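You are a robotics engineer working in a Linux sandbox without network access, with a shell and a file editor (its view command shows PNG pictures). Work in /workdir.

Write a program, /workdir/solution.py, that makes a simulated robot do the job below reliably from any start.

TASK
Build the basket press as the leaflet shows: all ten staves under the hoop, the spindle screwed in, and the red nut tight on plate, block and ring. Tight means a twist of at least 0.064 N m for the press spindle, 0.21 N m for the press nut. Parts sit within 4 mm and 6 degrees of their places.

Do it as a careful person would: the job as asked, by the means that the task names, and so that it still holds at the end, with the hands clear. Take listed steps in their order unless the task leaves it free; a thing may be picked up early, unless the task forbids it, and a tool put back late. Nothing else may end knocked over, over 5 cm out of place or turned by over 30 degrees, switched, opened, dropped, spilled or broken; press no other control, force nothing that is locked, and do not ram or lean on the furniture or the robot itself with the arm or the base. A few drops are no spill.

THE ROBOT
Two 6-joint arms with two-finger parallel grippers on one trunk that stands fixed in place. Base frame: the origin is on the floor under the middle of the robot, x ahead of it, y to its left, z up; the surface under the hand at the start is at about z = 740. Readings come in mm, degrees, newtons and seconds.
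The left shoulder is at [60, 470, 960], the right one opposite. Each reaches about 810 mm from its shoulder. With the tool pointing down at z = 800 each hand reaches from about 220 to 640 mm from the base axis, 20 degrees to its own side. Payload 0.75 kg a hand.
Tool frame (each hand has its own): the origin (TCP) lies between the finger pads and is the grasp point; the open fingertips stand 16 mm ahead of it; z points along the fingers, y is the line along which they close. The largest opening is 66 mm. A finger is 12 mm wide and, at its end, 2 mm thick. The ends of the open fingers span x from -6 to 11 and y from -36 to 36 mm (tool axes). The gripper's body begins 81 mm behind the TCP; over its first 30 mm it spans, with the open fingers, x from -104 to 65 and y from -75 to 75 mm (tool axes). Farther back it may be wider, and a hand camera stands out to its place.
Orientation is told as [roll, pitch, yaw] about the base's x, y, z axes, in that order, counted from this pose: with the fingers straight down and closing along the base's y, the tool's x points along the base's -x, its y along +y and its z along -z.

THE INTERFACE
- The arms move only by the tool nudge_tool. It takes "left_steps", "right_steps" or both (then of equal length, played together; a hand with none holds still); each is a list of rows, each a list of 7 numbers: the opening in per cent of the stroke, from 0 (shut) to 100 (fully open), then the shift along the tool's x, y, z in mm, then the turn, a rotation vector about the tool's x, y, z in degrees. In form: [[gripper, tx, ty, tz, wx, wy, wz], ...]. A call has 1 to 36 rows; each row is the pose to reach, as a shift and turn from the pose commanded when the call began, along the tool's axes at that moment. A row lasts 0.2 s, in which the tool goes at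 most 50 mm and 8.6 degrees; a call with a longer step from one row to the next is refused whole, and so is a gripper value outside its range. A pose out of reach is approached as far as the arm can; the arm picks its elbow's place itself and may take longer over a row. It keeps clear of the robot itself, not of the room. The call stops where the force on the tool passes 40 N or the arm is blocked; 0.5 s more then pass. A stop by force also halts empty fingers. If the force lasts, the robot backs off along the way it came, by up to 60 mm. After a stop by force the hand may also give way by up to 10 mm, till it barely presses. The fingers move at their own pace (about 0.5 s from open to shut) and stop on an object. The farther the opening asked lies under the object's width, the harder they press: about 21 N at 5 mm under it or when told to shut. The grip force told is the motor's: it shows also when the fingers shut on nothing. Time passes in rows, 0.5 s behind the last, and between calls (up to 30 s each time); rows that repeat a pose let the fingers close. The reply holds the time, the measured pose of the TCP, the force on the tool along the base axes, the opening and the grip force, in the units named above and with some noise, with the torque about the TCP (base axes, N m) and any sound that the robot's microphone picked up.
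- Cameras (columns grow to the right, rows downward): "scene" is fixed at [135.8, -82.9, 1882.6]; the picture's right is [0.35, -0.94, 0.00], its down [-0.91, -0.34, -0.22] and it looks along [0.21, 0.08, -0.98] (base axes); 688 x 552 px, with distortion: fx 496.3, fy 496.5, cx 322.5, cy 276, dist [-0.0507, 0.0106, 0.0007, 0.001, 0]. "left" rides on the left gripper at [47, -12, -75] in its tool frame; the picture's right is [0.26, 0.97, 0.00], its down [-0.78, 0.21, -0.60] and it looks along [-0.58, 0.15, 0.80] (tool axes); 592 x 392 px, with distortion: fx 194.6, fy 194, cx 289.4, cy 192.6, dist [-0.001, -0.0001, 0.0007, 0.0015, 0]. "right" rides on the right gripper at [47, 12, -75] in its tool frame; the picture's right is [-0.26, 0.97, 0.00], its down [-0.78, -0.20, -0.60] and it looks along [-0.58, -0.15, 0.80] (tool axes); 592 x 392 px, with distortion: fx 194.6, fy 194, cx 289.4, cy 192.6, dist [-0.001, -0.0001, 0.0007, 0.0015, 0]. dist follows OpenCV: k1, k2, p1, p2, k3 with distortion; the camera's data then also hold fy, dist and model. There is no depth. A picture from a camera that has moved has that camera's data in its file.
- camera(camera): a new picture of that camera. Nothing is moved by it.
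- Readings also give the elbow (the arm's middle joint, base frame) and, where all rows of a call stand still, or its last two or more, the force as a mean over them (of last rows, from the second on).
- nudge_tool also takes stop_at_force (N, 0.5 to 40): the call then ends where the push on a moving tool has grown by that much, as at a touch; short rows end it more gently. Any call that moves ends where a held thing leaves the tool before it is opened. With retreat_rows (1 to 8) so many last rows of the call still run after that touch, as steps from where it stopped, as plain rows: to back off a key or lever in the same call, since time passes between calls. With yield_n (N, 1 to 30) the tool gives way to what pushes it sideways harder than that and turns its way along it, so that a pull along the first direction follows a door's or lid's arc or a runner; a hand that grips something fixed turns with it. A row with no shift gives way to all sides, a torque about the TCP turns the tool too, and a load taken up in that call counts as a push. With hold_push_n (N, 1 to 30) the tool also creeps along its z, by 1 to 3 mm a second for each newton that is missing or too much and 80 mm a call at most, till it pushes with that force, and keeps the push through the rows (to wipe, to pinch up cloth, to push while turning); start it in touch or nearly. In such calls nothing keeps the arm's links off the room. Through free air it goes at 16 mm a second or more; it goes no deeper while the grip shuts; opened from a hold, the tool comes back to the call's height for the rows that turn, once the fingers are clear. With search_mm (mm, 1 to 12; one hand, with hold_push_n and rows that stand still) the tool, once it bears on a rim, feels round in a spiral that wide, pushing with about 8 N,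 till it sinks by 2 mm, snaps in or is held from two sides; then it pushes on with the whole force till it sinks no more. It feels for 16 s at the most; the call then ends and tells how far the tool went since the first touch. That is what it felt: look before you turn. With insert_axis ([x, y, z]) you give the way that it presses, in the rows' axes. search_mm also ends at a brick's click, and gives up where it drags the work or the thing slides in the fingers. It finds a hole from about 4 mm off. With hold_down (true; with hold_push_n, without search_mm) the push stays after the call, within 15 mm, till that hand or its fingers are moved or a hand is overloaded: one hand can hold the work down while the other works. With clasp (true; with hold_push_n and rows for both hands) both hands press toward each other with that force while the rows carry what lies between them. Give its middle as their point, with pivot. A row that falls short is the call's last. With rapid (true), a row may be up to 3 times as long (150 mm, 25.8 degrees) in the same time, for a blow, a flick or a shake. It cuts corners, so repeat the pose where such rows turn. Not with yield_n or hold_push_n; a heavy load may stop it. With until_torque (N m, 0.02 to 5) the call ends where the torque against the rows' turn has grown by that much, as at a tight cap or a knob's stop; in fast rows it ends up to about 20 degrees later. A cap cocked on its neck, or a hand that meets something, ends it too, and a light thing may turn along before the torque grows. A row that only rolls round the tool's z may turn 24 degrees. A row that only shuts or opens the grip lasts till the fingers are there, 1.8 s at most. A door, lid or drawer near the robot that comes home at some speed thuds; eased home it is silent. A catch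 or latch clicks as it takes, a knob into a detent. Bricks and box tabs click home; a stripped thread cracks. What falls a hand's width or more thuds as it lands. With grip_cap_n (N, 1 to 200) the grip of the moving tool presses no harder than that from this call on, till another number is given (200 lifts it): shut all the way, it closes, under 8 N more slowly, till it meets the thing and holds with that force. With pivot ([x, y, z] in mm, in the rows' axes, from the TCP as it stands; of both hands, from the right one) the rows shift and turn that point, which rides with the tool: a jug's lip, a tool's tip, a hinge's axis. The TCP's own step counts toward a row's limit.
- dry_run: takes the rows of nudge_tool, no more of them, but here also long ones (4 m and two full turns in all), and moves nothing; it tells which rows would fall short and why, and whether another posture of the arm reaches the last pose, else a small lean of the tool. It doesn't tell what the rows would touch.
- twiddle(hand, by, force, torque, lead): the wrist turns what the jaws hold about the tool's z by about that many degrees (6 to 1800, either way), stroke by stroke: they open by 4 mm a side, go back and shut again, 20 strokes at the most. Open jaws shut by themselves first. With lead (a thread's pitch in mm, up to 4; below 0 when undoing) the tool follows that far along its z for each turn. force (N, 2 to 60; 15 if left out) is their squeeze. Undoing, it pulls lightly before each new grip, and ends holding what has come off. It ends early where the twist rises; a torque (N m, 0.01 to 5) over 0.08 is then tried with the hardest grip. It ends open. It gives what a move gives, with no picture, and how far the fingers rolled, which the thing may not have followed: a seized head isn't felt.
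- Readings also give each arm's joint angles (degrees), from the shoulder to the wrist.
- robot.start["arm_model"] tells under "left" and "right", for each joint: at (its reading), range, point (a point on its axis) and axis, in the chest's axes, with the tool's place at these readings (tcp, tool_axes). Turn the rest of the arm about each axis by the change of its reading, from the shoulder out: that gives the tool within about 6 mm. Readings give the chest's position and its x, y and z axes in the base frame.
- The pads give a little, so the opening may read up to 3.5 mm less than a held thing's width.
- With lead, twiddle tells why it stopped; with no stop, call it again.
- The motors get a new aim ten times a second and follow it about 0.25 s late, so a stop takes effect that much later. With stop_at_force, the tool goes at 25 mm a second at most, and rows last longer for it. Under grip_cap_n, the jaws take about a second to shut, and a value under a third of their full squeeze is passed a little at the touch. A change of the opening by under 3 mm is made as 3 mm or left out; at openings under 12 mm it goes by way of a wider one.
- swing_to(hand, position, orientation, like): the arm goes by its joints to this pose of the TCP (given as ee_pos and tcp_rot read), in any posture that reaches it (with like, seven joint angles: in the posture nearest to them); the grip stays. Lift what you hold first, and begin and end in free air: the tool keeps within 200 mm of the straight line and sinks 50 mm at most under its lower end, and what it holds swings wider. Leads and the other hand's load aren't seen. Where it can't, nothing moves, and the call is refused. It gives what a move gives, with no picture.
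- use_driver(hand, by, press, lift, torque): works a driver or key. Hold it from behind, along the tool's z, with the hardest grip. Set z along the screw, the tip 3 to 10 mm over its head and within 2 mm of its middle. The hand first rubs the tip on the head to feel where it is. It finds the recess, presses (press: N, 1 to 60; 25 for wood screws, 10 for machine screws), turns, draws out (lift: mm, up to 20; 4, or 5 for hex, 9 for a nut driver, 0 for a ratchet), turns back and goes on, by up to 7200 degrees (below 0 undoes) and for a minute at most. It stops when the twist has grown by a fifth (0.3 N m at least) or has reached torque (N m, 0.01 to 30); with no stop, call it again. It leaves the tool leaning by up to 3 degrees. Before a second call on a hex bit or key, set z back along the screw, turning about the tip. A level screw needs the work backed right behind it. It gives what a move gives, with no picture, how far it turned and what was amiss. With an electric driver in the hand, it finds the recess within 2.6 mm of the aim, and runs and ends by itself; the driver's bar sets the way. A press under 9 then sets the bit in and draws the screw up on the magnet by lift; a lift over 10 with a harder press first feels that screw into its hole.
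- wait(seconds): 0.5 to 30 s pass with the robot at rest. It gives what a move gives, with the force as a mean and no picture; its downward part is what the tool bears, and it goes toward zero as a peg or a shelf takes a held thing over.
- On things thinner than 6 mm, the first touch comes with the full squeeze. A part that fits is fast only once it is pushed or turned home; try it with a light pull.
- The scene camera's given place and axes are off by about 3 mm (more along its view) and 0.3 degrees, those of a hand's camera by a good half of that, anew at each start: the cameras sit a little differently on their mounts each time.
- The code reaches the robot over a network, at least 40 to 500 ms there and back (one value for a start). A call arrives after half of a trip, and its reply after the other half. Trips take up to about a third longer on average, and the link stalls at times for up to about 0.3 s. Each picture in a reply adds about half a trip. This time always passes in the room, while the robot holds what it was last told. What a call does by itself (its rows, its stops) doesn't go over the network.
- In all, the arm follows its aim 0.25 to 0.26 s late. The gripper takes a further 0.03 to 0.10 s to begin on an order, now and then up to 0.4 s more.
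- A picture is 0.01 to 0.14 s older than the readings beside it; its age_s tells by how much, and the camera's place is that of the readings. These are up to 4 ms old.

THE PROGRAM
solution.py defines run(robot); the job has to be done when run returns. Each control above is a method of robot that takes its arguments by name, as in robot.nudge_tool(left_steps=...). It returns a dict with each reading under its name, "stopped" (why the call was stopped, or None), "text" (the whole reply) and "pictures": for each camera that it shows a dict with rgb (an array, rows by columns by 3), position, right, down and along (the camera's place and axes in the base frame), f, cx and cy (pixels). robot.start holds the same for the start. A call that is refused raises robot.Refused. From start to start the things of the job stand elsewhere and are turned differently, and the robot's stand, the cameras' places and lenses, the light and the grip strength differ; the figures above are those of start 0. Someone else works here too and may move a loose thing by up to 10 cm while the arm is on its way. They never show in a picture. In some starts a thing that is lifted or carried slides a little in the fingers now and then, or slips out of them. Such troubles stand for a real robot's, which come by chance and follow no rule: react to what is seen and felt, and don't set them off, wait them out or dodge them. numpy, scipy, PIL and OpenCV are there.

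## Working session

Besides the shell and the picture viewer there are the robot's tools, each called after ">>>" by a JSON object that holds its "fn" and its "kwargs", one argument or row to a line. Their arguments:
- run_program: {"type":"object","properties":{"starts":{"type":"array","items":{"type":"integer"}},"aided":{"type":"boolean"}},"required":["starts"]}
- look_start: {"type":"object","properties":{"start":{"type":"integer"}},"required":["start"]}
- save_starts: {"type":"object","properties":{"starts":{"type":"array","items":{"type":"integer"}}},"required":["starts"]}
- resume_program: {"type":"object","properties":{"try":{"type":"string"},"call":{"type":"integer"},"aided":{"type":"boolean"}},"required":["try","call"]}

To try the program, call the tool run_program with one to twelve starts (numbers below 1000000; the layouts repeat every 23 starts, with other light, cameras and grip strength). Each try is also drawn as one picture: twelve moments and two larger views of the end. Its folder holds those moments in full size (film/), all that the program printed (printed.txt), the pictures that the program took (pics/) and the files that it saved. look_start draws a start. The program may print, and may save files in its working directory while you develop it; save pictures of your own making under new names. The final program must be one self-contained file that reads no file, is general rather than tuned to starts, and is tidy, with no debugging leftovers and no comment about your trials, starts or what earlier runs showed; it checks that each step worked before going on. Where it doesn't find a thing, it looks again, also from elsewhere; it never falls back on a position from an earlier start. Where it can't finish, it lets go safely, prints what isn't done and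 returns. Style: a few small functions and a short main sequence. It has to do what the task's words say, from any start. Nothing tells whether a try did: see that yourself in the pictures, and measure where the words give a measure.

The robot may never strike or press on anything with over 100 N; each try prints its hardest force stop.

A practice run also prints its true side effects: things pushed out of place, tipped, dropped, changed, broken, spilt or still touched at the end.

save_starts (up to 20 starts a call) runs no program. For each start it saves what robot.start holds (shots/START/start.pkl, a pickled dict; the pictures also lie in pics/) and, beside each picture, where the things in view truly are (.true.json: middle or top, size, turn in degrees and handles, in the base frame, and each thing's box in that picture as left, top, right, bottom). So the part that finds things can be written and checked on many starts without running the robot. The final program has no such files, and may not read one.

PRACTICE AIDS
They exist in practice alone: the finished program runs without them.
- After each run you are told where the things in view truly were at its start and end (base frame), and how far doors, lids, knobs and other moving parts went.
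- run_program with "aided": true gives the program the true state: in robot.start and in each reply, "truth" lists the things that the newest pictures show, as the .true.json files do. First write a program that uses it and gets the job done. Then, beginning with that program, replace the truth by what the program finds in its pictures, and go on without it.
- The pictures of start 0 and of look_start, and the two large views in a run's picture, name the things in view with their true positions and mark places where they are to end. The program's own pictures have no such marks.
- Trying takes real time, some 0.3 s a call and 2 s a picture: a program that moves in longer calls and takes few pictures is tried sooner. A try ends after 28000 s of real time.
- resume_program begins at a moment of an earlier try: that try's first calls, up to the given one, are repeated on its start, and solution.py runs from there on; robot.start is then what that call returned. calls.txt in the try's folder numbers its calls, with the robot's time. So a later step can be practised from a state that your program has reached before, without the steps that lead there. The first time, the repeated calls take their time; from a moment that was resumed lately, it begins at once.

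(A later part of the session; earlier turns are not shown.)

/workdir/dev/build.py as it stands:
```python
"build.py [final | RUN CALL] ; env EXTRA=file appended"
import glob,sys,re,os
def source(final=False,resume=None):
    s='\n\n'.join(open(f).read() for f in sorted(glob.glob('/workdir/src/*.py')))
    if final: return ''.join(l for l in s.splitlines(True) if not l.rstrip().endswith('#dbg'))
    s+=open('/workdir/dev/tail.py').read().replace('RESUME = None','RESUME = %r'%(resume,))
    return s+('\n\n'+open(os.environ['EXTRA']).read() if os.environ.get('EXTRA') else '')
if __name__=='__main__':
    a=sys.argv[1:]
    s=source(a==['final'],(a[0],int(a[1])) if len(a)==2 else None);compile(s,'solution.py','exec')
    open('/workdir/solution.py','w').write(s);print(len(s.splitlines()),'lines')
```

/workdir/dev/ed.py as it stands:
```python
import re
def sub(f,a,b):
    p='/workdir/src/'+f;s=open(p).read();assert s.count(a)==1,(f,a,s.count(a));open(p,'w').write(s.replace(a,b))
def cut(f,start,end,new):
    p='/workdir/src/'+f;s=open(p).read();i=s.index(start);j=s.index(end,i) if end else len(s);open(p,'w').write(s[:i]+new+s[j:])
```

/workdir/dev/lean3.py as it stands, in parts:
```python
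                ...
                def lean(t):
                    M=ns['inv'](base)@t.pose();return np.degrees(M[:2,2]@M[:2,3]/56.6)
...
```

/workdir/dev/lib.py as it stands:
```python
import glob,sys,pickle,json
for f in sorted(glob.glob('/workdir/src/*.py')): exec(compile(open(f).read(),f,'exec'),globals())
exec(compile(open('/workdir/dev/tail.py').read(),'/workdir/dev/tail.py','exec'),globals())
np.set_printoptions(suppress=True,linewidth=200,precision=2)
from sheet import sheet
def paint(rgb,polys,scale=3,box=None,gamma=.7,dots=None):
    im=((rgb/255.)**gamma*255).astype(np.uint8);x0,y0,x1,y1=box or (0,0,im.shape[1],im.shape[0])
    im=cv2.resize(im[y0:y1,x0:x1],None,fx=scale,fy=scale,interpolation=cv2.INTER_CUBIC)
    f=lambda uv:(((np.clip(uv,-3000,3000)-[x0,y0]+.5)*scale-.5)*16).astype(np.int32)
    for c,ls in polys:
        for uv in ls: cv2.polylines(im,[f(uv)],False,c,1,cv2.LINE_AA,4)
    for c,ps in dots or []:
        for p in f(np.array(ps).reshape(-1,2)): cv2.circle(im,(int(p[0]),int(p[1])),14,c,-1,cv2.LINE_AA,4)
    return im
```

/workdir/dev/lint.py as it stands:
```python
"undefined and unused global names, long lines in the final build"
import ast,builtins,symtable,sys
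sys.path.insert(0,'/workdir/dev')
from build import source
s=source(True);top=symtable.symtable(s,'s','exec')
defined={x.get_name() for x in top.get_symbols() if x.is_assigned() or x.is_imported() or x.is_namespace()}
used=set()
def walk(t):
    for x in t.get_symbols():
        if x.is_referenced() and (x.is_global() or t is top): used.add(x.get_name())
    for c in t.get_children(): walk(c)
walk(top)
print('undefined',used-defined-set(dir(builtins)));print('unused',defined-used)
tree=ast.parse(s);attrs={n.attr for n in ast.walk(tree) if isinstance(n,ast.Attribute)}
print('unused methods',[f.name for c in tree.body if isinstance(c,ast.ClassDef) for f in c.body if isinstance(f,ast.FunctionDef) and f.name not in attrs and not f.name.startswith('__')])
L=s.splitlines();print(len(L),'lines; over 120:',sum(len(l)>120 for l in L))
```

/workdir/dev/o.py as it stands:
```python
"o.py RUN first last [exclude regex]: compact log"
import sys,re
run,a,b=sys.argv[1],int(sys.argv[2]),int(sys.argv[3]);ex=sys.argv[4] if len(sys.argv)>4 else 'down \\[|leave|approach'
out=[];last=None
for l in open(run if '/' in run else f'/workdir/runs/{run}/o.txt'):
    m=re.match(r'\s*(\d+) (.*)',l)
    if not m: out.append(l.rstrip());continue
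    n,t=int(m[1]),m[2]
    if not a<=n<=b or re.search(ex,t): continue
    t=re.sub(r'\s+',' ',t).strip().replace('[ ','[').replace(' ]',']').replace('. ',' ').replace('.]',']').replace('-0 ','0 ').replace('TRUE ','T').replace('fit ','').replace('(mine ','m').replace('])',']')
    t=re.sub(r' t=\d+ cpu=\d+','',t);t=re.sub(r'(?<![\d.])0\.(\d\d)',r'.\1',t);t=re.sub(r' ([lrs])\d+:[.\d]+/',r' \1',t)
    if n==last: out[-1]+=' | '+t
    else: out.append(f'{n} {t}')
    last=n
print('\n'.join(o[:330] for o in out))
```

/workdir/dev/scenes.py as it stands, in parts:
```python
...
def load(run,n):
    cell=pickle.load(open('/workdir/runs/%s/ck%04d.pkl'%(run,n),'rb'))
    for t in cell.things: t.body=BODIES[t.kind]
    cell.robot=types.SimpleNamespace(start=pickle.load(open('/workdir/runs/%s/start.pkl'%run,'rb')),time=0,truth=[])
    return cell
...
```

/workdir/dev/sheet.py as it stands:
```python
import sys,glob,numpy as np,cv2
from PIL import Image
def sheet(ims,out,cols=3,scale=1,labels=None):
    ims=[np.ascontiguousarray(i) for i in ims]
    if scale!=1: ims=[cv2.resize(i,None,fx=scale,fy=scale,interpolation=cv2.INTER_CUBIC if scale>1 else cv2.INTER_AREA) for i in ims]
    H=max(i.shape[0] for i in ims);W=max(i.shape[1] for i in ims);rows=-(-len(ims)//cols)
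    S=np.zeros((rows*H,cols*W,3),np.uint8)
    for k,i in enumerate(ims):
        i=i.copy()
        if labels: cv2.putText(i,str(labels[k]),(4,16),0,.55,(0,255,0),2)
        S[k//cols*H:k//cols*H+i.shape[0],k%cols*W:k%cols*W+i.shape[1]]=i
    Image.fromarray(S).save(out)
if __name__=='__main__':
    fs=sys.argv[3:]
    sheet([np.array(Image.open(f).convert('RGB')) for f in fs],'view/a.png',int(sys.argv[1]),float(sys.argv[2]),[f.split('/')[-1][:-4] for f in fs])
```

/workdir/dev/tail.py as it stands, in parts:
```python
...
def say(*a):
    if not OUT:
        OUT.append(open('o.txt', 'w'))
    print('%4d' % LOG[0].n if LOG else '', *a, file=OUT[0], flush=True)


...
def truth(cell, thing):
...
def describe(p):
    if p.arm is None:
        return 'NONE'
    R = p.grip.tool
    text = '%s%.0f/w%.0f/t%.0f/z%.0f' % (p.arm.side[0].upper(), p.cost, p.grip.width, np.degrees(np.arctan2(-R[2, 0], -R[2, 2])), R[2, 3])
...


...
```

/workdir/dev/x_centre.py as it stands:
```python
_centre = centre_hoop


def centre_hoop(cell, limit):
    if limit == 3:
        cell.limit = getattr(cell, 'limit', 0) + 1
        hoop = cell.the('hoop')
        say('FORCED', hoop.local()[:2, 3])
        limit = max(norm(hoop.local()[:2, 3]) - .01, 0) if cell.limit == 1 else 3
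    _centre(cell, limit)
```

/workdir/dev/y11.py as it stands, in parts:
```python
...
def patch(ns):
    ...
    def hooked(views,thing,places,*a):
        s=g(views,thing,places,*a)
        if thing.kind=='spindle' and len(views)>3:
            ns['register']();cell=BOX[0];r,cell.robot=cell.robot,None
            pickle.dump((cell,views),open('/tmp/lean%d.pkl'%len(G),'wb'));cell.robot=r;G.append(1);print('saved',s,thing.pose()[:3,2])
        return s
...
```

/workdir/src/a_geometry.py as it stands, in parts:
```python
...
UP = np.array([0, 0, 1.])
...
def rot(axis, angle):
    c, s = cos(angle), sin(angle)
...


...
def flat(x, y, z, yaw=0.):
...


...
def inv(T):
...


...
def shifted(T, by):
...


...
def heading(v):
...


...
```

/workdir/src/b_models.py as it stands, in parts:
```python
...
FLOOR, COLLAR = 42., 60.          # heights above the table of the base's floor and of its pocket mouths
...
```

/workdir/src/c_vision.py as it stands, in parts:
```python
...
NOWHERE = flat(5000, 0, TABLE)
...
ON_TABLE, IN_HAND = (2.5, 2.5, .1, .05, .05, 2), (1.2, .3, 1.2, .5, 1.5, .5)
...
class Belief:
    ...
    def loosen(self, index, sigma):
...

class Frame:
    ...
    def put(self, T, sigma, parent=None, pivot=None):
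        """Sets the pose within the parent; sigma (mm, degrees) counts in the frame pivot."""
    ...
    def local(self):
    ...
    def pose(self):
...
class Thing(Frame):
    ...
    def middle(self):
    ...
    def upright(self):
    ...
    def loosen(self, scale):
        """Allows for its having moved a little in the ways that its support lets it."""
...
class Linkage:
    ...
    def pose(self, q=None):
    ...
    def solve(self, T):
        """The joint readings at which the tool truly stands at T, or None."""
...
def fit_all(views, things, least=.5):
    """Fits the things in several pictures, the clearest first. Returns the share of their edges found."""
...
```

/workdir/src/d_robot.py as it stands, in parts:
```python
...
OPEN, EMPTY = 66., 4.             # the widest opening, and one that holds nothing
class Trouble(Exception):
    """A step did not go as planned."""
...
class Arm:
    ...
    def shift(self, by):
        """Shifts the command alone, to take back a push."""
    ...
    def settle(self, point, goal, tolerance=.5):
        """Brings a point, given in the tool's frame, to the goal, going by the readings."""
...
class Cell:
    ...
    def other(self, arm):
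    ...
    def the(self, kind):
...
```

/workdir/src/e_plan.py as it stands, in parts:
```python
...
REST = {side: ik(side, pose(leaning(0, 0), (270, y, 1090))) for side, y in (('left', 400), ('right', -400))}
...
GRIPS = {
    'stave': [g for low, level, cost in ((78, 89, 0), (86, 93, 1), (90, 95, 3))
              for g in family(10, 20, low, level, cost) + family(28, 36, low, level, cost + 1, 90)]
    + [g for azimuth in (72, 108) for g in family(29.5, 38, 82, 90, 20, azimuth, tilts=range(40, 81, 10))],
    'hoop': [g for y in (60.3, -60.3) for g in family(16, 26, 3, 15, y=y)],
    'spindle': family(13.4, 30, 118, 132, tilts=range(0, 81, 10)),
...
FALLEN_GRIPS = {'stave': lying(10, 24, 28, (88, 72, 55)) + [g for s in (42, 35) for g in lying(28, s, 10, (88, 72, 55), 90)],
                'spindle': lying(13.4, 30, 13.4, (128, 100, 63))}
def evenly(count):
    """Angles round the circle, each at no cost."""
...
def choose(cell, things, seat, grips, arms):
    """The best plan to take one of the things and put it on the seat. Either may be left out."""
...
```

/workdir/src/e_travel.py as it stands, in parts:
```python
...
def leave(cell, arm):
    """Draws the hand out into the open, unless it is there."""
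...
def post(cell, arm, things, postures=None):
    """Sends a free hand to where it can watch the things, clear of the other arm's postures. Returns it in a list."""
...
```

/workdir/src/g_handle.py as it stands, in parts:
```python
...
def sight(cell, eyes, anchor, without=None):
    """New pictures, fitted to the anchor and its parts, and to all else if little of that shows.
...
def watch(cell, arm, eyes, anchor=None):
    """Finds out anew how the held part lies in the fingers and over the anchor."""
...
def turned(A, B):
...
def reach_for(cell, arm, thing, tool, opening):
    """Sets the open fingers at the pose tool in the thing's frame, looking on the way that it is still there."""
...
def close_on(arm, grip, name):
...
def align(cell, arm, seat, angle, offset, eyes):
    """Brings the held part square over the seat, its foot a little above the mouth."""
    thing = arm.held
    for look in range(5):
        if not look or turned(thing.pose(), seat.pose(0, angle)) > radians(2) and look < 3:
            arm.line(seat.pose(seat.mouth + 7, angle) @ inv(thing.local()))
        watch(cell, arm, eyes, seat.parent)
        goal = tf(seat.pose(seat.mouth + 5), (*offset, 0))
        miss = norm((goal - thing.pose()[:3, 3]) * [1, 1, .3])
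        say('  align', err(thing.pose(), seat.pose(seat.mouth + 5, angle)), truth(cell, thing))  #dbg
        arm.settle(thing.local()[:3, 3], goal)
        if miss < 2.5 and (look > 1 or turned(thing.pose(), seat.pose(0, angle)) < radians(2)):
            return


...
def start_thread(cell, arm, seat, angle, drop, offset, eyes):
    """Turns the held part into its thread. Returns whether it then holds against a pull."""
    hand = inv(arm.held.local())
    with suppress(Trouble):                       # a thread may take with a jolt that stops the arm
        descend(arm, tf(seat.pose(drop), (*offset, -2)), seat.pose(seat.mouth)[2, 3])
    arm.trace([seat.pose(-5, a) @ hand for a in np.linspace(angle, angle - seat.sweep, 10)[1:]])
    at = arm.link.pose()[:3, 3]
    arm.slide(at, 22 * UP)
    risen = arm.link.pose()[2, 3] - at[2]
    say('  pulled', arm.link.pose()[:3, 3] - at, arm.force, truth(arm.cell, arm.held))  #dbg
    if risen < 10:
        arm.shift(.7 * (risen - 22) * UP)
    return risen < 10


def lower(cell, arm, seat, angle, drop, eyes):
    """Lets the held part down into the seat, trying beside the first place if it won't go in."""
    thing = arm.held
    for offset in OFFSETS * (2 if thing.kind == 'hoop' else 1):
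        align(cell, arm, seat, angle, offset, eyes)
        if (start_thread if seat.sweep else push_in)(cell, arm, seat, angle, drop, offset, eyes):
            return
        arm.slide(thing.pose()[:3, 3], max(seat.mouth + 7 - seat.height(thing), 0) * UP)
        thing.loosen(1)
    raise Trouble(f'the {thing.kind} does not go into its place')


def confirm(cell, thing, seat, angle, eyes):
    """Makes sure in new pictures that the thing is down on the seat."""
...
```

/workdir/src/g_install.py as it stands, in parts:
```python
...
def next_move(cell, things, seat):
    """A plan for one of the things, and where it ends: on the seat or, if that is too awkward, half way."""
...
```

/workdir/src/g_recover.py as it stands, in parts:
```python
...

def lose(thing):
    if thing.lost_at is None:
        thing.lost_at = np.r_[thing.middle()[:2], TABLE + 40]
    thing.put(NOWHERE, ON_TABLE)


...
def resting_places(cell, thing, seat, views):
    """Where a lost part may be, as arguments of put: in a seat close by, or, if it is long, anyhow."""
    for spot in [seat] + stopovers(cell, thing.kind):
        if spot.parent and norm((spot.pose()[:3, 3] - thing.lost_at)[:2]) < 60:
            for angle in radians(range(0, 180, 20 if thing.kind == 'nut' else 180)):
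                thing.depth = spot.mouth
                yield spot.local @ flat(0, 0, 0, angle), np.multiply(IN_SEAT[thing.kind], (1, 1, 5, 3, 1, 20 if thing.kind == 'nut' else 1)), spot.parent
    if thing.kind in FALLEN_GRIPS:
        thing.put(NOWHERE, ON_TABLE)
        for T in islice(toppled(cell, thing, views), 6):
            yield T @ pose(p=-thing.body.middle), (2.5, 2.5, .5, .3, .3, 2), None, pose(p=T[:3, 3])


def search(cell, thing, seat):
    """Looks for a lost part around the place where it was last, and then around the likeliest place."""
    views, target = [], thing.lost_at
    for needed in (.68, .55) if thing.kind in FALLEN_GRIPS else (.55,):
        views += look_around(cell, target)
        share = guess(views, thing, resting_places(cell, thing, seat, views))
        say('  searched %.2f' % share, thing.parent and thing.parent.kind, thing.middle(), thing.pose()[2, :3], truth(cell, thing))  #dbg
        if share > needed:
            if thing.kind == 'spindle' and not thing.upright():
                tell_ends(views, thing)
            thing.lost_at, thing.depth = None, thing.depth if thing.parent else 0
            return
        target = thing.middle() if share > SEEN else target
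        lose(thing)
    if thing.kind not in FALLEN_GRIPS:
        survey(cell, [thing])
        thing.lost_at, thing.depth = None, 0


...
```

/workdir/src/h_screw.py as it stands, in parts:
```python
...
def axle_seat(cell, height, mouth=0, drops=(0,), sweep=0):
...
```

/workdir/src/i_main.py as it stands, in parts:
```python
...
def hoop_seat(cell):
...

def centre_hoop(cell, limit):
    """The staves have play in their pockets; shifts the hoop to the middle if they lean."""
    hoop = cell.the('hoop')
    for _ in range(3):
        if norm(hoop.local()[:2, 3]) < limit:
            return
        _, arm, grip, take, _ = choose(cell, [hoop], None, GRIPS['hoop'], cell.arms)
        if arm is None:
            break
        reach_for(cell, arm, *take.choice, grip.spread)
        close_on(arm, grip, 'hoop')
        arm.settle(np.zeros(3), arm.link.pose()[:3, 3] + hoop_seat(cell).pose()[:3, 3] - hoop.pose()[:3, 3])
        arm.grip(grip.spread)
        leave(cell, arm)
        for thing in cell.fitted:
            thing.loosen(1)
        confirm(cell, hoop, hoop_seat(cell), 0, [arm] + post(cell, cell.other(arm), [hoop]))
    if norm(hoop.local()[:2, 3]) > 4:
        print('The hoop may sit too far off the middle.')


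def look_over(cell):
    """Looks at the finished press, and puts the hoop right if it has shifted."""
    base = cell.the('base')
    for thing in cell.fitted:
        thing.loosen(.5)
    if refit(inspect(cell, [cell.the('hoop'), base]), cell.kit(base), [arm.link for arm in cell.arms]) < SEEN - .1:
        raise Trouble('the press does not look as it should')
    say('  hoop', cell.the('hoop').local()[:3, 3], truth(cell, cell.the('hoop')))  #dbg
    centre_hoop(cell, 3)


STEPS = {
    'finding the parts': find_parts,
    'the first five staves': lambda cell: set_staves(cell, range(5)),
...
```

View /workdir/view/a.png

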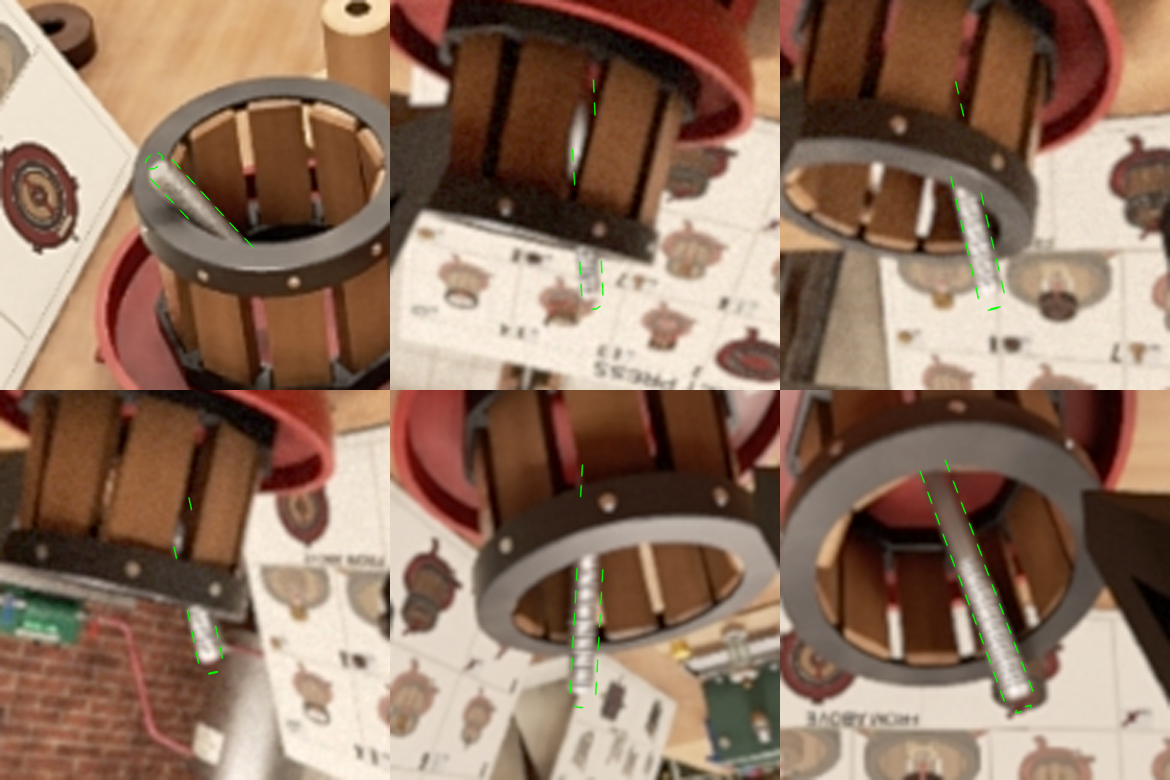

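```bash
cd /workdir && export OMP_NUM_THREADS=1 OPENBLAS_NUM_THREADS=1 && cat > dev/y12.py <<'E'
from scenes import *
import lib,time
for i in range(3):
    cell,views=pickle.load(open('/tmp/lean%d.pkl'%i,'rb'));t=cell.the('spindle');base=cell.the('base');b=cell.belief;x,P=b.x,b.P
    out=[];t0=time.time()
    for a in range(0,360,15):
        b.x,b.P=x,P
        T=base.pose()@flat(0,0,FLOOR+1,radians(a+3*i))@pose(rot(1,radians(24)))
        t.put(T,(1.5,4,2,4,4,.1),None,T@pose(p=(0,0,112)))
        s=fit_all(views,[t]);out.append('%.0f'%(100*s)+('(%.0f)'%norm(t.middle()-(570.5,-143.5,844)) if s>.45 else ''))
    print(*out,'%.0fs'%(time.time()-t0))
T=base.pose()@flat(0,0,FLOOR+1,heading((23,17))-heading(base.pose()[:,0]))@pose(rot(1,radians(24)))
for a in range(0,360,60):
    t.put(base.pose()@flat(0,0,FLOOR+1,radians(a))@pose(rot(1,radians(24))),ON_TABLE);t.depth=0
    for arm in cell.arms: arm.link.q=REST[arm.side].copy();arm.opening=arm.width=OPEN
    p,e=next_move(cell,[t],axle_seat(cell,-1,1,(0,),70));print(a,describe(p),e.pose()[:3,3])
E
python3 dev/y12.py
```

```text
33 43 51(6) 50(6) 40 26 30 39 35 36 38 44 33 39 41 43 38 33 35 34 31 33 28 32 7s
34 40 61(6) 53(5) 42 30 32 34 36 38 37 38 35 40 35 41 36 39 39 34 34 31 31 32 14s
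36 49(16) 52(6) 42 36 33 40 45 33 38 43 38 34 36 40 39 35 36 40 35 35 38 29 28 8s
0 R5/w13/t40/z137/d0 [ 547.66 -161.28  781.59]
60 R5/w13/t40/z137/d0 [ 547.66 -161.28  781.59]
120 R5/w13/t40/z137/d0 [ 547.66 -161.28  781.59]
180 R3/w13/t20/z136/d0 [ 547.66 -161.28  781.59]
240 R2/w13/t20/z136/d0 [ 547.66 -161.28  781.59]
300 R5/w13/t30/z137/d0 [ 547.66 -161.28  781.59]
```

```bash
cd /workdir && export OMP_NUM_THREADS=1 OPENBLAS_NUM_THREADS=1 && cat > /tmp/e3.py <<'E'
import sys;sys.path.insert(0,'/workdir/dev')
from ed import *
cut('g_handle.py',"    risen = arm.link.pose()[2, 3] - at[2]","def lower(",'''    risen = arm.link.pose()[2, 3] - at[2]
    holds = risen < 12 and arm.force[2] < -7
    say('  pulled', arm.link.pose()[:3, 3] - at, arm.force, truth(arm.cell, arm.held))  #dbg
    if holds:
        arm.shift(.7 * (risen - 22) * UP)
    return holds


''')
sub('g_handle.py','''    thing = arm.held
    for look in range(5):
''','''    thing = arm.held
    swivels = thing.kind == 'spindle'             # a touch at its foot turns it in the fingers
    for look in range(5):
''')
sub('g_handle.py','''seat.pose(seat.mouth + 7, angle) @ inv(thing.local()))
        watch(cell, arm, eyes, seat.parent)
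''','''seat.pose(seat.mouth + 7 + 6 * swivels, angle) @ inv(thing.local()))
        watch(cell, arm, eyes, seat.parent)
        if swivels and seat.sweep and turned(thing.local(), inv(thing.grip.tool)) > radians(8):
            raise Trouble('the spindle has turned in the fingers')
''')
sub('g_recover.py','''    if thing.kind in FALLEN_GRIPS:
        thing.put(NOWHERE, ON_TABLE)
''','''    floor = cell.the('base').pose() @ flat(0, 0, FLOOR + 1)
    if thing.kind == 'spindle' and norm((floor[:3, 3] - thing.lost_at)[:2]) < 60:
        for T in (floor @ flat(0, 0, 0, angle) @ pose(rot(1, ON_HOOP)) for angle in evenly(24)):
            yield T, (1.5, 4, 2, 4, 4, .1), None, T @ pose(p=(0, 0, 112))
    if thing.kind in FALLEN_GRIPS:
        thing.put(NOWHERE, ON_TABLE)
''')
sub('g_recover.py','''def lose(thing):''','''ON_HOOP = radians(24)             # the lean of a spindle that has toppled inside the basket
PROOF = {'stave': (.68, .55), 'spindle': (.6, .48)}       # shares of the edges that end a first and a second search


def lose(thing):''')
sub('g_recover.py',"for needed in (.68, .55) if thing.kind in FALLEN_GRIPS else (.55,):","for needed in PROOF.get(thing.kind, [.55]):")
sub('g_recover.py',"if thing.kind == 'spindle' and not thing.upright():","if thing.kind == 'spindle' and abs(thing.pose()[2, 2]) < .5:")
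cut('i_main.py','def centre_hoop(','def look_over(','''def centre_hoop(cell, limit):
    """The staves have play in their pockets; shifts the hoop to the middle if they lean."""
    hoop, seat = cell.the('hoop'), hoop_seat(cell)

    def unsettle():
        for thing in cell.fitted:
            thing.loosen(1)

    for _ in range(4):
        if norm(hoop.local()[:2, 3]) < limit:
            return
        _, arm, grip, take, _ = choose(cell, [hoop], None, GRIPS['hoop'], cell.arms)
        if arm is None:
            break
        reach_for(cell, arm, *take.choice, grip.spread)
        eyes = [arm] + post(cell, cell.other(arm), [hoop], [arm.q, arm.link.solve(shifted(arm.link.pose(), 30 * UP))])
        close_on(arm, grip, 'hoop')
        for _ in range(4):
            unsettle()
            sight(cell, eyes, seat.parent)
            miss = (seat.pose() - hoop.pose())[:3, 3] * (1, 1, 0)
            say('  centring', miss, arm.force, truth(cell, hoop))  #dbg
            if norm(miss) < 1:
                break
            arm.settle(np.zeros(3), arm.link.pose()[:3, 3] + .8 * miss)
        arm.grip(grip.spread)
        leave(cell, arm)
        unsettle()
        confirm(cell, hoop, seat, 0, eyes)
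    if norm(hoop.local()[:2, 3]) > 4:
        print('The hoop may sit too far off the middle.')


''')
sub('i_main.py',"""[arm.q, arm.link.solve(shifted(arm.link.pose(), 30 * UP))])""","""[arm.q])""")
E
python3 /tmp/e3.py; EXTRA=dev/x_centre.py python3 dev/build.py 045_start67 529; sed -n '/^def resting_places/,/^def search/p' src/g_recover.py
```

```text
2469 lines
def resting_places(cell, thing, seat, views):
    """Where a lost part may be, as arguments of put: in a seat close by, or, if it is long, anyhow."""
    for spot in [seat] + stopovers(cell, thing.kind):
        if spot.parent and norm((spot.pose()[:3, 3] - thing.lost_at)[:2]) < 60:
            for angle in radians(range(0, 180, 20 if thing.kind == 'nut' else 180)):
                thing.depth = spot.mouth
                yield spot.local @ flat(0, 0, 0, angle), np.multiply(IN_SEAT[thing.kind], (1, 1, 5, 3, 1, 20 if thing.kind == 'nut' else 1)), spot.parent
    floor = cell.the('base').pose() @ flat(0, 0, FLOOR + 1)
    if thing.kind == 'spindle' and norm((floor[:3, 3] - thing.lost_at)[:2]) < 60:
        for T in (floor @ flat(0, 0, 0, angle) @ pose(rot(1, ON_HOOP)) for angle in evenly(24)):
            yield T, (1.5, 4, 2, 4, 4, .1), None, T @ pose(p=(0, 0, 112))
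    if thing.kind in FALLEN_GRIPS:
        thing.put(NOWHERE, ON_TABLE)
        for T in islice(toppled(cell, thing, views), 6):
            yield T @ pose(p=-thing.body.middle), (2.5, 2.5, .5, .3, .3, 2), None, pose(p=T[:3, 3])


def search(cell, thing, seat):
```

>>> {"fn": "resume_program", "kwargs": {
  "try": "045_start67",
  "call": 529,
  "aided": true
}}

```text
start 67: the program ran to its end; ended at 2067 s after 553 calls; force stops 1, the hardest at 40 N; side effects: none; picture: runs/046_start67/film.png
truly, at the start (base frame, mm): oak stave middle [455.0, 145.0, 800.0], turned -124.0 degrees; oak stave middle [432.0, 110.0, 800.0], turned -124.0 degrees; oak stave middle [409.0, 75.0, 800.0], turned -124.0 degrees; oak stave middle [386.0, 40.0, 800.0], turned -124.0 degrees; oak stave middle [362.0, 5.0, 800.0], turned -124.0 degrees; oak stave middle [522.0, 101.0, 800.0], turned -124.0 degrees; oak stave middle [499.0, 66.0, 800.0], turned -124.0 degrees; oak stave middle [475.0, 31.0, 800.0], turned -124.0 degrees; oak stave middle [452.0, -4.0, 800.0], turned -124.0 degrees; oak stave middle [429.0, -39.0, 800.0], turned -124.0 degrees; basket hoop middle [318.0, -372.0, 749.0], turned 113.0 degrees; press plate middle [555.0, -364.0, 784.0], turned 111.0 degrees; pressure block middle [764.0, -399.0, 751.0], turned -126.0 degrees; thrust ring middle [467.0, -471.0, 745.0], turned 43.0 degrees; press spindle middle [592.0, -533.0, 819.0], turned -92.0 degrees; press nut middle [329.0, -166.0, 753.0], turned -36.0 degrees
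truly, at the end (base frame, mm): oak stave middle [501.0, -197.0, 832.0], turned 126.0 degrees; oak stave middle [591.0, -199.0, 832.0], turned -127.0 degrees; oak stave middle [527.0, -111.0, 832.0], turned -162.0 degrees; oak stave middle [592.0, -131.0, 832.0], turned 126.0 degrees; oak stave middle [491.0, -165.0, 832.0], turned -90.0 degrees; oak stave middle [527.0, -220.0, 832.0], turned 161.0 degrees; oak stave middle [602.0, -165.0, 832.0], turned -90.0 degrees; oak stave middle [563.0, -110.0, 832.0], turned 163.0 degrees; oak stave middle [498.0, -131.0, 832.0], turned -125.0 degrees; basket hoop middle [547.0, -164.0, 876.0], turned -103.0 degrees; press plate middle [546.0, -165.0, 826.0], turned 119.0 degrees; pressure block middle [546.0, -165.0, 881.0], turned -158.0 degrees; thrust ring middle [545.0, -165.0, 897.0], turned -160.0 degrees; press nut middle [545.0, -165.0, 915.0], turned -71.0 degrees; fittings board middle [540.0, 320.0, 752.0], turned -90.0 degrees
Trouble with the ring: the ring is not where it was.
The press is built.
```

```bash
cd /workdir && python3 dev/o.py 046_start67 529 660 'leave|approach|base 1[89]|stroke' | cut -c1-250; grep -B4 -A3 "40 N" runs/046_start67/o.txt | cut -c1-170; n=$(grep "STEP \['the last look" runs/046_start67/o.txt | head -1 | awk '{print $1}'); python3 dev/o.py 046_start67 $n 2000 'leave|approach|base 1' | cut -c1-230
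```

```text
529 STEP starting the spindle
534 spindle 1 .21* .29 .29 r23
551 guess spindle .28* .31 .37* .57* .49 .45 .33 .33 .38 .32 .42 .38 .38 .38 .46 .37 .39 .41 .40 .36 .38 .25 .34 .34 .30 .16 .13 .35 .24 .24 .26 | searched .57 None [572.5 -143.3 850.1] [-0.4 0 0.9] T[568 -148 843] yaw -93 tilt 24 m[4.5 4.7 7.1]
569 guess spindle .32* .29 .37 .60* .60 .38 .31 .36 .34 .29 .33 .34 .33 .38 .39 .33 .30 .32 .35 .30 .35 .30 .31 .30 .30 .16 .15 .32 .24 .27 .25 | searched .60 None [572.5 -143.6 849.5] [-0.4 -0.1 0.9] T[568 -148 843] yaw -93 tilt 24 m[4.5 4.4 6.5] | 
573 spindle 1 .71* .71 r53
575 spindle 1 .75* r62
583 gripped 12.8 miss [2.1 0.2 3.5] [0.2 0.2 0.3]
588 spindle 1 .78* r46 | in hand [5 0.8 1.2 0.5 -0.9 -0.7] T[553 -153 888] yaw -92 tilt 27 m[4.1 6 6.7]
592 spindle 1 .62* .60 l52 | shown [3.8 -0.1 7.3 0.4 1.8 -0.3] T[378 0 905] yaw -66 tilt 3 m[3 1.8 0.5]
595 base 12 .37* .41 .60* r320 | spindle 1 .69* r40
600 base 12 .55* .58 .61 r336 l277 | spindle 1 .48* .44 .57* l16 | align [-2 1 0.6 0.1 -0.4 0.2] T[545 -166 860] yaw -79 tilt 1 m[0.1 3.9 1.2]
604 down [2 1.3 7.3] 4.7 [1.4 0.2 -0.3]
605 down [-0.8 0.4 5.4] 3.8 [-1.5 -1 -2.1]
606 down [1.2 -0.3 3] 6.4 [-9.4 -6.3 3.3]
607 down [1.6 -0.1 2.9] 10.4 [-10.9 -8.2 7.1]
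609 pulled [-2.4 0.6 3.4] [12.9 7.1 -19.4] T[545 -165 854] yaw -145 tilt 0 m[-1.1 3.2 0.7]
614 base 12 .63* .62 r294 l276 | guess spindle .49* .51 | placed [-0.1 0 0 0 0 0] T[545 -165 854] yaw -146 tilt 0 m[2.4 4.1 0.6] | STEP ['screwing the spindle in']
618 base 13 .57* .63 r316
620 base 13 .57* .55 r348
 911   align [ 1.  -0.1 -1.8  0.2  0.3 -0.1] TRUE [ 545. -166.  935.] yaw -31 tilt 1 (mine [ 3.   6.2 -0.3])
 915   down [1.4 0.9 7.3] 2.7 [5.5 3.2 0.3]
 916   down [2.1 0.4 2.4] 0.0 [ 5.2  3.2 -0.4]
 917   down [2.6 1.1 1.9] 2.9 [ 3.6  2.8 -0.3]
 918   REPLY nudge_tool stopped in row 2 (right hand): the force on the tool passed its limit at 40 N (the readings are from after the stop); the commanded pose is now th
 920   pulled [-2.  -0.   2.3] [  2.4   2.1 -14.9] TRUE [ 545. -165.  926.] yaw -82 tilt 0 (mine [3.  4.6 1.3])
 922   leave right [-7.9 -1.9 49.3]
 925     fit base 16 0.60* 0.60 r924:0.62/292 l925:0.59/231
1047 guess nut .73* | entry 197 height -0.1 T[545 -165 915] yaw -71 tilt 0 m[2.7 4.4 0.4] | STEP ['the last look']
1051 hoop [3.1 -1.1 126.4] T[548 -166 876] yaw -105 tilt 0 m[2.7 4.1 0.4] | FORCED [3.1 -1.1]
1068 centring [-1.7 1 0] [1.7 2.1 -0.2] T[547 -166 876] yaw -104 tilt 0 m[2.4 4.3 0.4]
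1073 centring [0.6 -0.6 0] [4.2 1.9 -2.6] T[544 -165 876] yaw -105 tilt 0 m[3.1 5 0.4]
1077 guess hoop .61* .66* | placed [-0.8 2.4 -2.1 0 0.1 0] T[547 -164 876] yaw -103 tilt 0 m[2.7 4.9 -1.1] | STEP []
1082 END
```

```bash
cd /workdir && export OMP_NUM_THREADS=1 OPENBLAS_NUM_THREADS=1 && python3 - <<'E'
import sys;sys.path.insert(0,'/workdir/dev')
from ed import *
sub('g_recover.py',"flat(0, 0, FLOOR + 1)","flat(0, 0, FLOOR - 3)")
sub('g_recover.py',"(1.5, 4, 2, 4, 4, .1)","(1.5, 4, 3, 4, 4, .1)")
E
python3 dev/lint.py; grep -n '.\{121,\}' src/*.py | grep -v '#dbg' | cut -c1-230; python3 dev/o.py 045_start61 1 2000 | grep -B6 -A6 "no room" | cut -c1-220
```

```text
undefined set()
unused {'POCKET_RADIUS', 'run'}
unused methods []
2296 lines; over 120: 26
src/a_geometry.py:127:    for joints, centre, mass in ((2, chain[2][:3, 3], .87), (4, chain[4][:3, 3], 1.73), (6, tf(chain[5], (-21, 0, 0)), 1)):
src/b_models.py:27:    dividers = [[(x + d, y - 5.8, 28), (x + d, y + 5.8, 28)] for x, d, y in product((-63, -21, 21, 63), (-6, 6), (-40, 40))]
src/b_models.py:55:    'hoop': Body(Tube(68.2, 0, 19, 64.5, rims=[(68.1, 0), (68.1, 19)]), Tube(68.2, 15, 19, 52.4, rims=[(52.4, 19)], sides=False)),
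src/b_models.py:56:    'holder': Body(box((-31.5, 31.5), (-31.5, 31.5), (0, 6), 0), Tube(19.5, 6, 40, 8.5, rims=[(19.5, 6), (19.5, 40), (8.5, 40)])),
src/b_models.py:59:    'plate': Body(Tube(46, 0, 12, 7.5, rims=[(46, 0), (46, 12)]), Tube(20.8, 12, 88, 7.5, rims=[(20.8, 12), (20.8, 86), (18.8, 88), (7.3, 88)])),
src/b_models.py:68:FINGER = np.array([*product(PAD, (0, 2.5), [TIP + .5]), (21, 2, -38), (21, 19, -38), *product((-23, 24), (2, 26), [-57])])
src/c_vision.py:200:        return cv2.remap(image, maps, None, cv2.INTER_CUBIC, borderMode=cv2.BORDER_REPLICATE).reshape(*uv.shape[:-1], -1)
src/c_vision.py:318:                weight = strength ** 2 / (strength ** 2 + 3) / (1 + (left / (1.5 * spread)) ** 2) ** 2 / (1.5 * spread) ** 2
src/d_robot.py:184:        return View(picture, arm.camera if arm else self.overhead, self.things, {a.link: (a.q, a.width) for a in self.arms})
src/e_plan.py:36:                gap = min(other.distance(tf(to_other, cloud), gap + pad), body.distance(tf(back, points), gap + pad)) - pad
src/e_plan.py:130:    return [Grip(pinch(radians(azimuth), radians(t), low, level, y), width, spread, cost + ((t - 20) / 25) ** 2 + 2 * (t < 0))
src/e_plan.py:155:FALLEN_GRIPS = {'stave': lying(10, 24, 28, (88, 72, 55)) + [g for s in (42, 35) for g in lying(28, s, 10, (88, 72, 55), 90)],
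src/f_fallen.py:46:            ends = ends[(span > .3 * length) & (span < 1.1 * length) & (norm((ends.mean(1) - near)[:, :2], axis=1) < SCATTER)]
src/f_fallen.py:66:    others, size, rng = [t for t in cell.landmarks() if t is not thing], thing.body.high - thing.body.low, np.random.default_rng(0)
src/f_fallen.py:67:    clues, corners = [Clue(view, others, cell.the('leaflet')) for view in views], np.array(list(product((-.5, .5), (-.5, .5), (0,)))) * size
src/f_fallen.py:76:        unrest = .4 * abs(up[:, 0] * up[:, 1]) + .4 * np.minimum(abs(up[:, 2]), .1) + .01 * np.minimum(abs(floating), 4 - floating.clip(None, 0))
src/f_fallen.py:95:                i, jolt = rng.integers(len(turns), size=150), spread * rng.normal(size=(150, 6)) * (1, 1, 3, .02, .02, .12)
src/f_fallen.py:96:                merit, turns, middles = best(turns[i] * Rotation.from_rotvec(jolt[:, 3:]), middles[i] + turns[i].apply(jolt[:, :3]), 5)
src/f_survey.py:21:        hidden = np.any([s.hides(tf(inv(T), eye), tf(inv(T), points), -.6) for body, T in parts for s in body.solids], axis=0)
src/f_survey.py:115:            return min(norm(ray - unit(view.eye()[:3, 3] - target)) for view in views) + ray[2] / 2 + cell.rng.random() / 10
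src/g_handle.py:37:        swings = [thing.pivot @ pose(rot(1, radians(a))) @ inv(thing.pivot) @ thing.local() for a in (0, 20, -20, 40, -40)]
src/g_install.py:32:                if all(t.body.distance(tf(inv(t.pose()) @ seat.pose(), t.body.cloud), 2) > 1 and not seat.under(t) for t in staves)]
src/g_recover.py:58:                yield spot.local @ flat(0, 0, 0, angle), np.multiply(IN_SEAT[thing.kind], (1, 1, 5, 3, 1, 20 if thing.kind == 'nut' else 1)), spot.parent
src/g_shove.py:34:    spaces = [[Space(cell, arm, [REST[cell.other(arm).side]], without) for without in ([], [thing])] for arm in cell.arms]
src/h_screw.py:25:        space, ahead = Space(cell, arm, [REST[cell.other(arm).side]]), heading(spindle.pose()[:3, 3] - SHOULDER[arm.side])
src/h_screw.py:32:                        not run or space.way_out(flat(*spindle.pose()[:3, 3], run[len(run) // 2]) @ grip.tool, grip.spread, 45) is not None):
434 stave 1 .91* l69 | in hand [-0.4 -0.1 -0.2 -1.1 0.2 0.2] T[494 111 864] yaw -117 tilt 1 m[1.6 -3.2 -0.7]
436 base 7 .68* .68 l400 | stave 1 .77* l69
441 base 7 .72* .71 l396 r290 | stave 1 .73* l68 | stave 1 .63* r54 | align [3 -0.7 6.3 -0.1 -1.6 0.2] T[499 -100 863] yaw -54 tilt 2 m[-0.6 -2.4 -1.3]
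446 base 7 .71* .72 l395 r289 | stave 1 .81* l70 | stave 1 .66* r56 | align [0.8 -0.9 1.3 -0.2 -1 0] T[498 -99 858] yaw -54 tilt 2 m[-0.7 -2.1 -1.3]
462 base 7 .73* l332 r285 | stave 1 .58* .88* l64 | stave 1 .71* r37 | height -1.0 owed 10.7 T[500 -100 833] yaw -54 tilt 3 m[0 -1.1 -1.6]
467 base 7 .70* .70 l371 r306 | guess stave .75* .82* | placed [0 0 -1 0 0.1 -0.2] T[498 -99 832] yaw -54 tilt 0 m[-0.1 -1.9 -0.6] | plan stave R3/w10/t20/z96/d0 to seat
471 TROUBLE no room for the right hand
475 stave 1 .62* .60 r50 | POCKET 6 | POCKET 5 | plan stave L4/w28/t30/z105/d0 to [501 107.5 749.6]
479 rack 4 .72* l360
481 rack 4 .76* l401
488 gripped 26.9 miss [1.4 -0.7 1] [-0.2 -0.2 -0.1]
491 stave 1 .91* l74 | in hand [1.2 0.2 1.4 0.3 -1.3 0.2] T[583 165 868] yaw -118 tilt 1 m[1.6 -5 -0.8]
493 rack 3 .65* .73* l455 | stave 1 .84* l74
```

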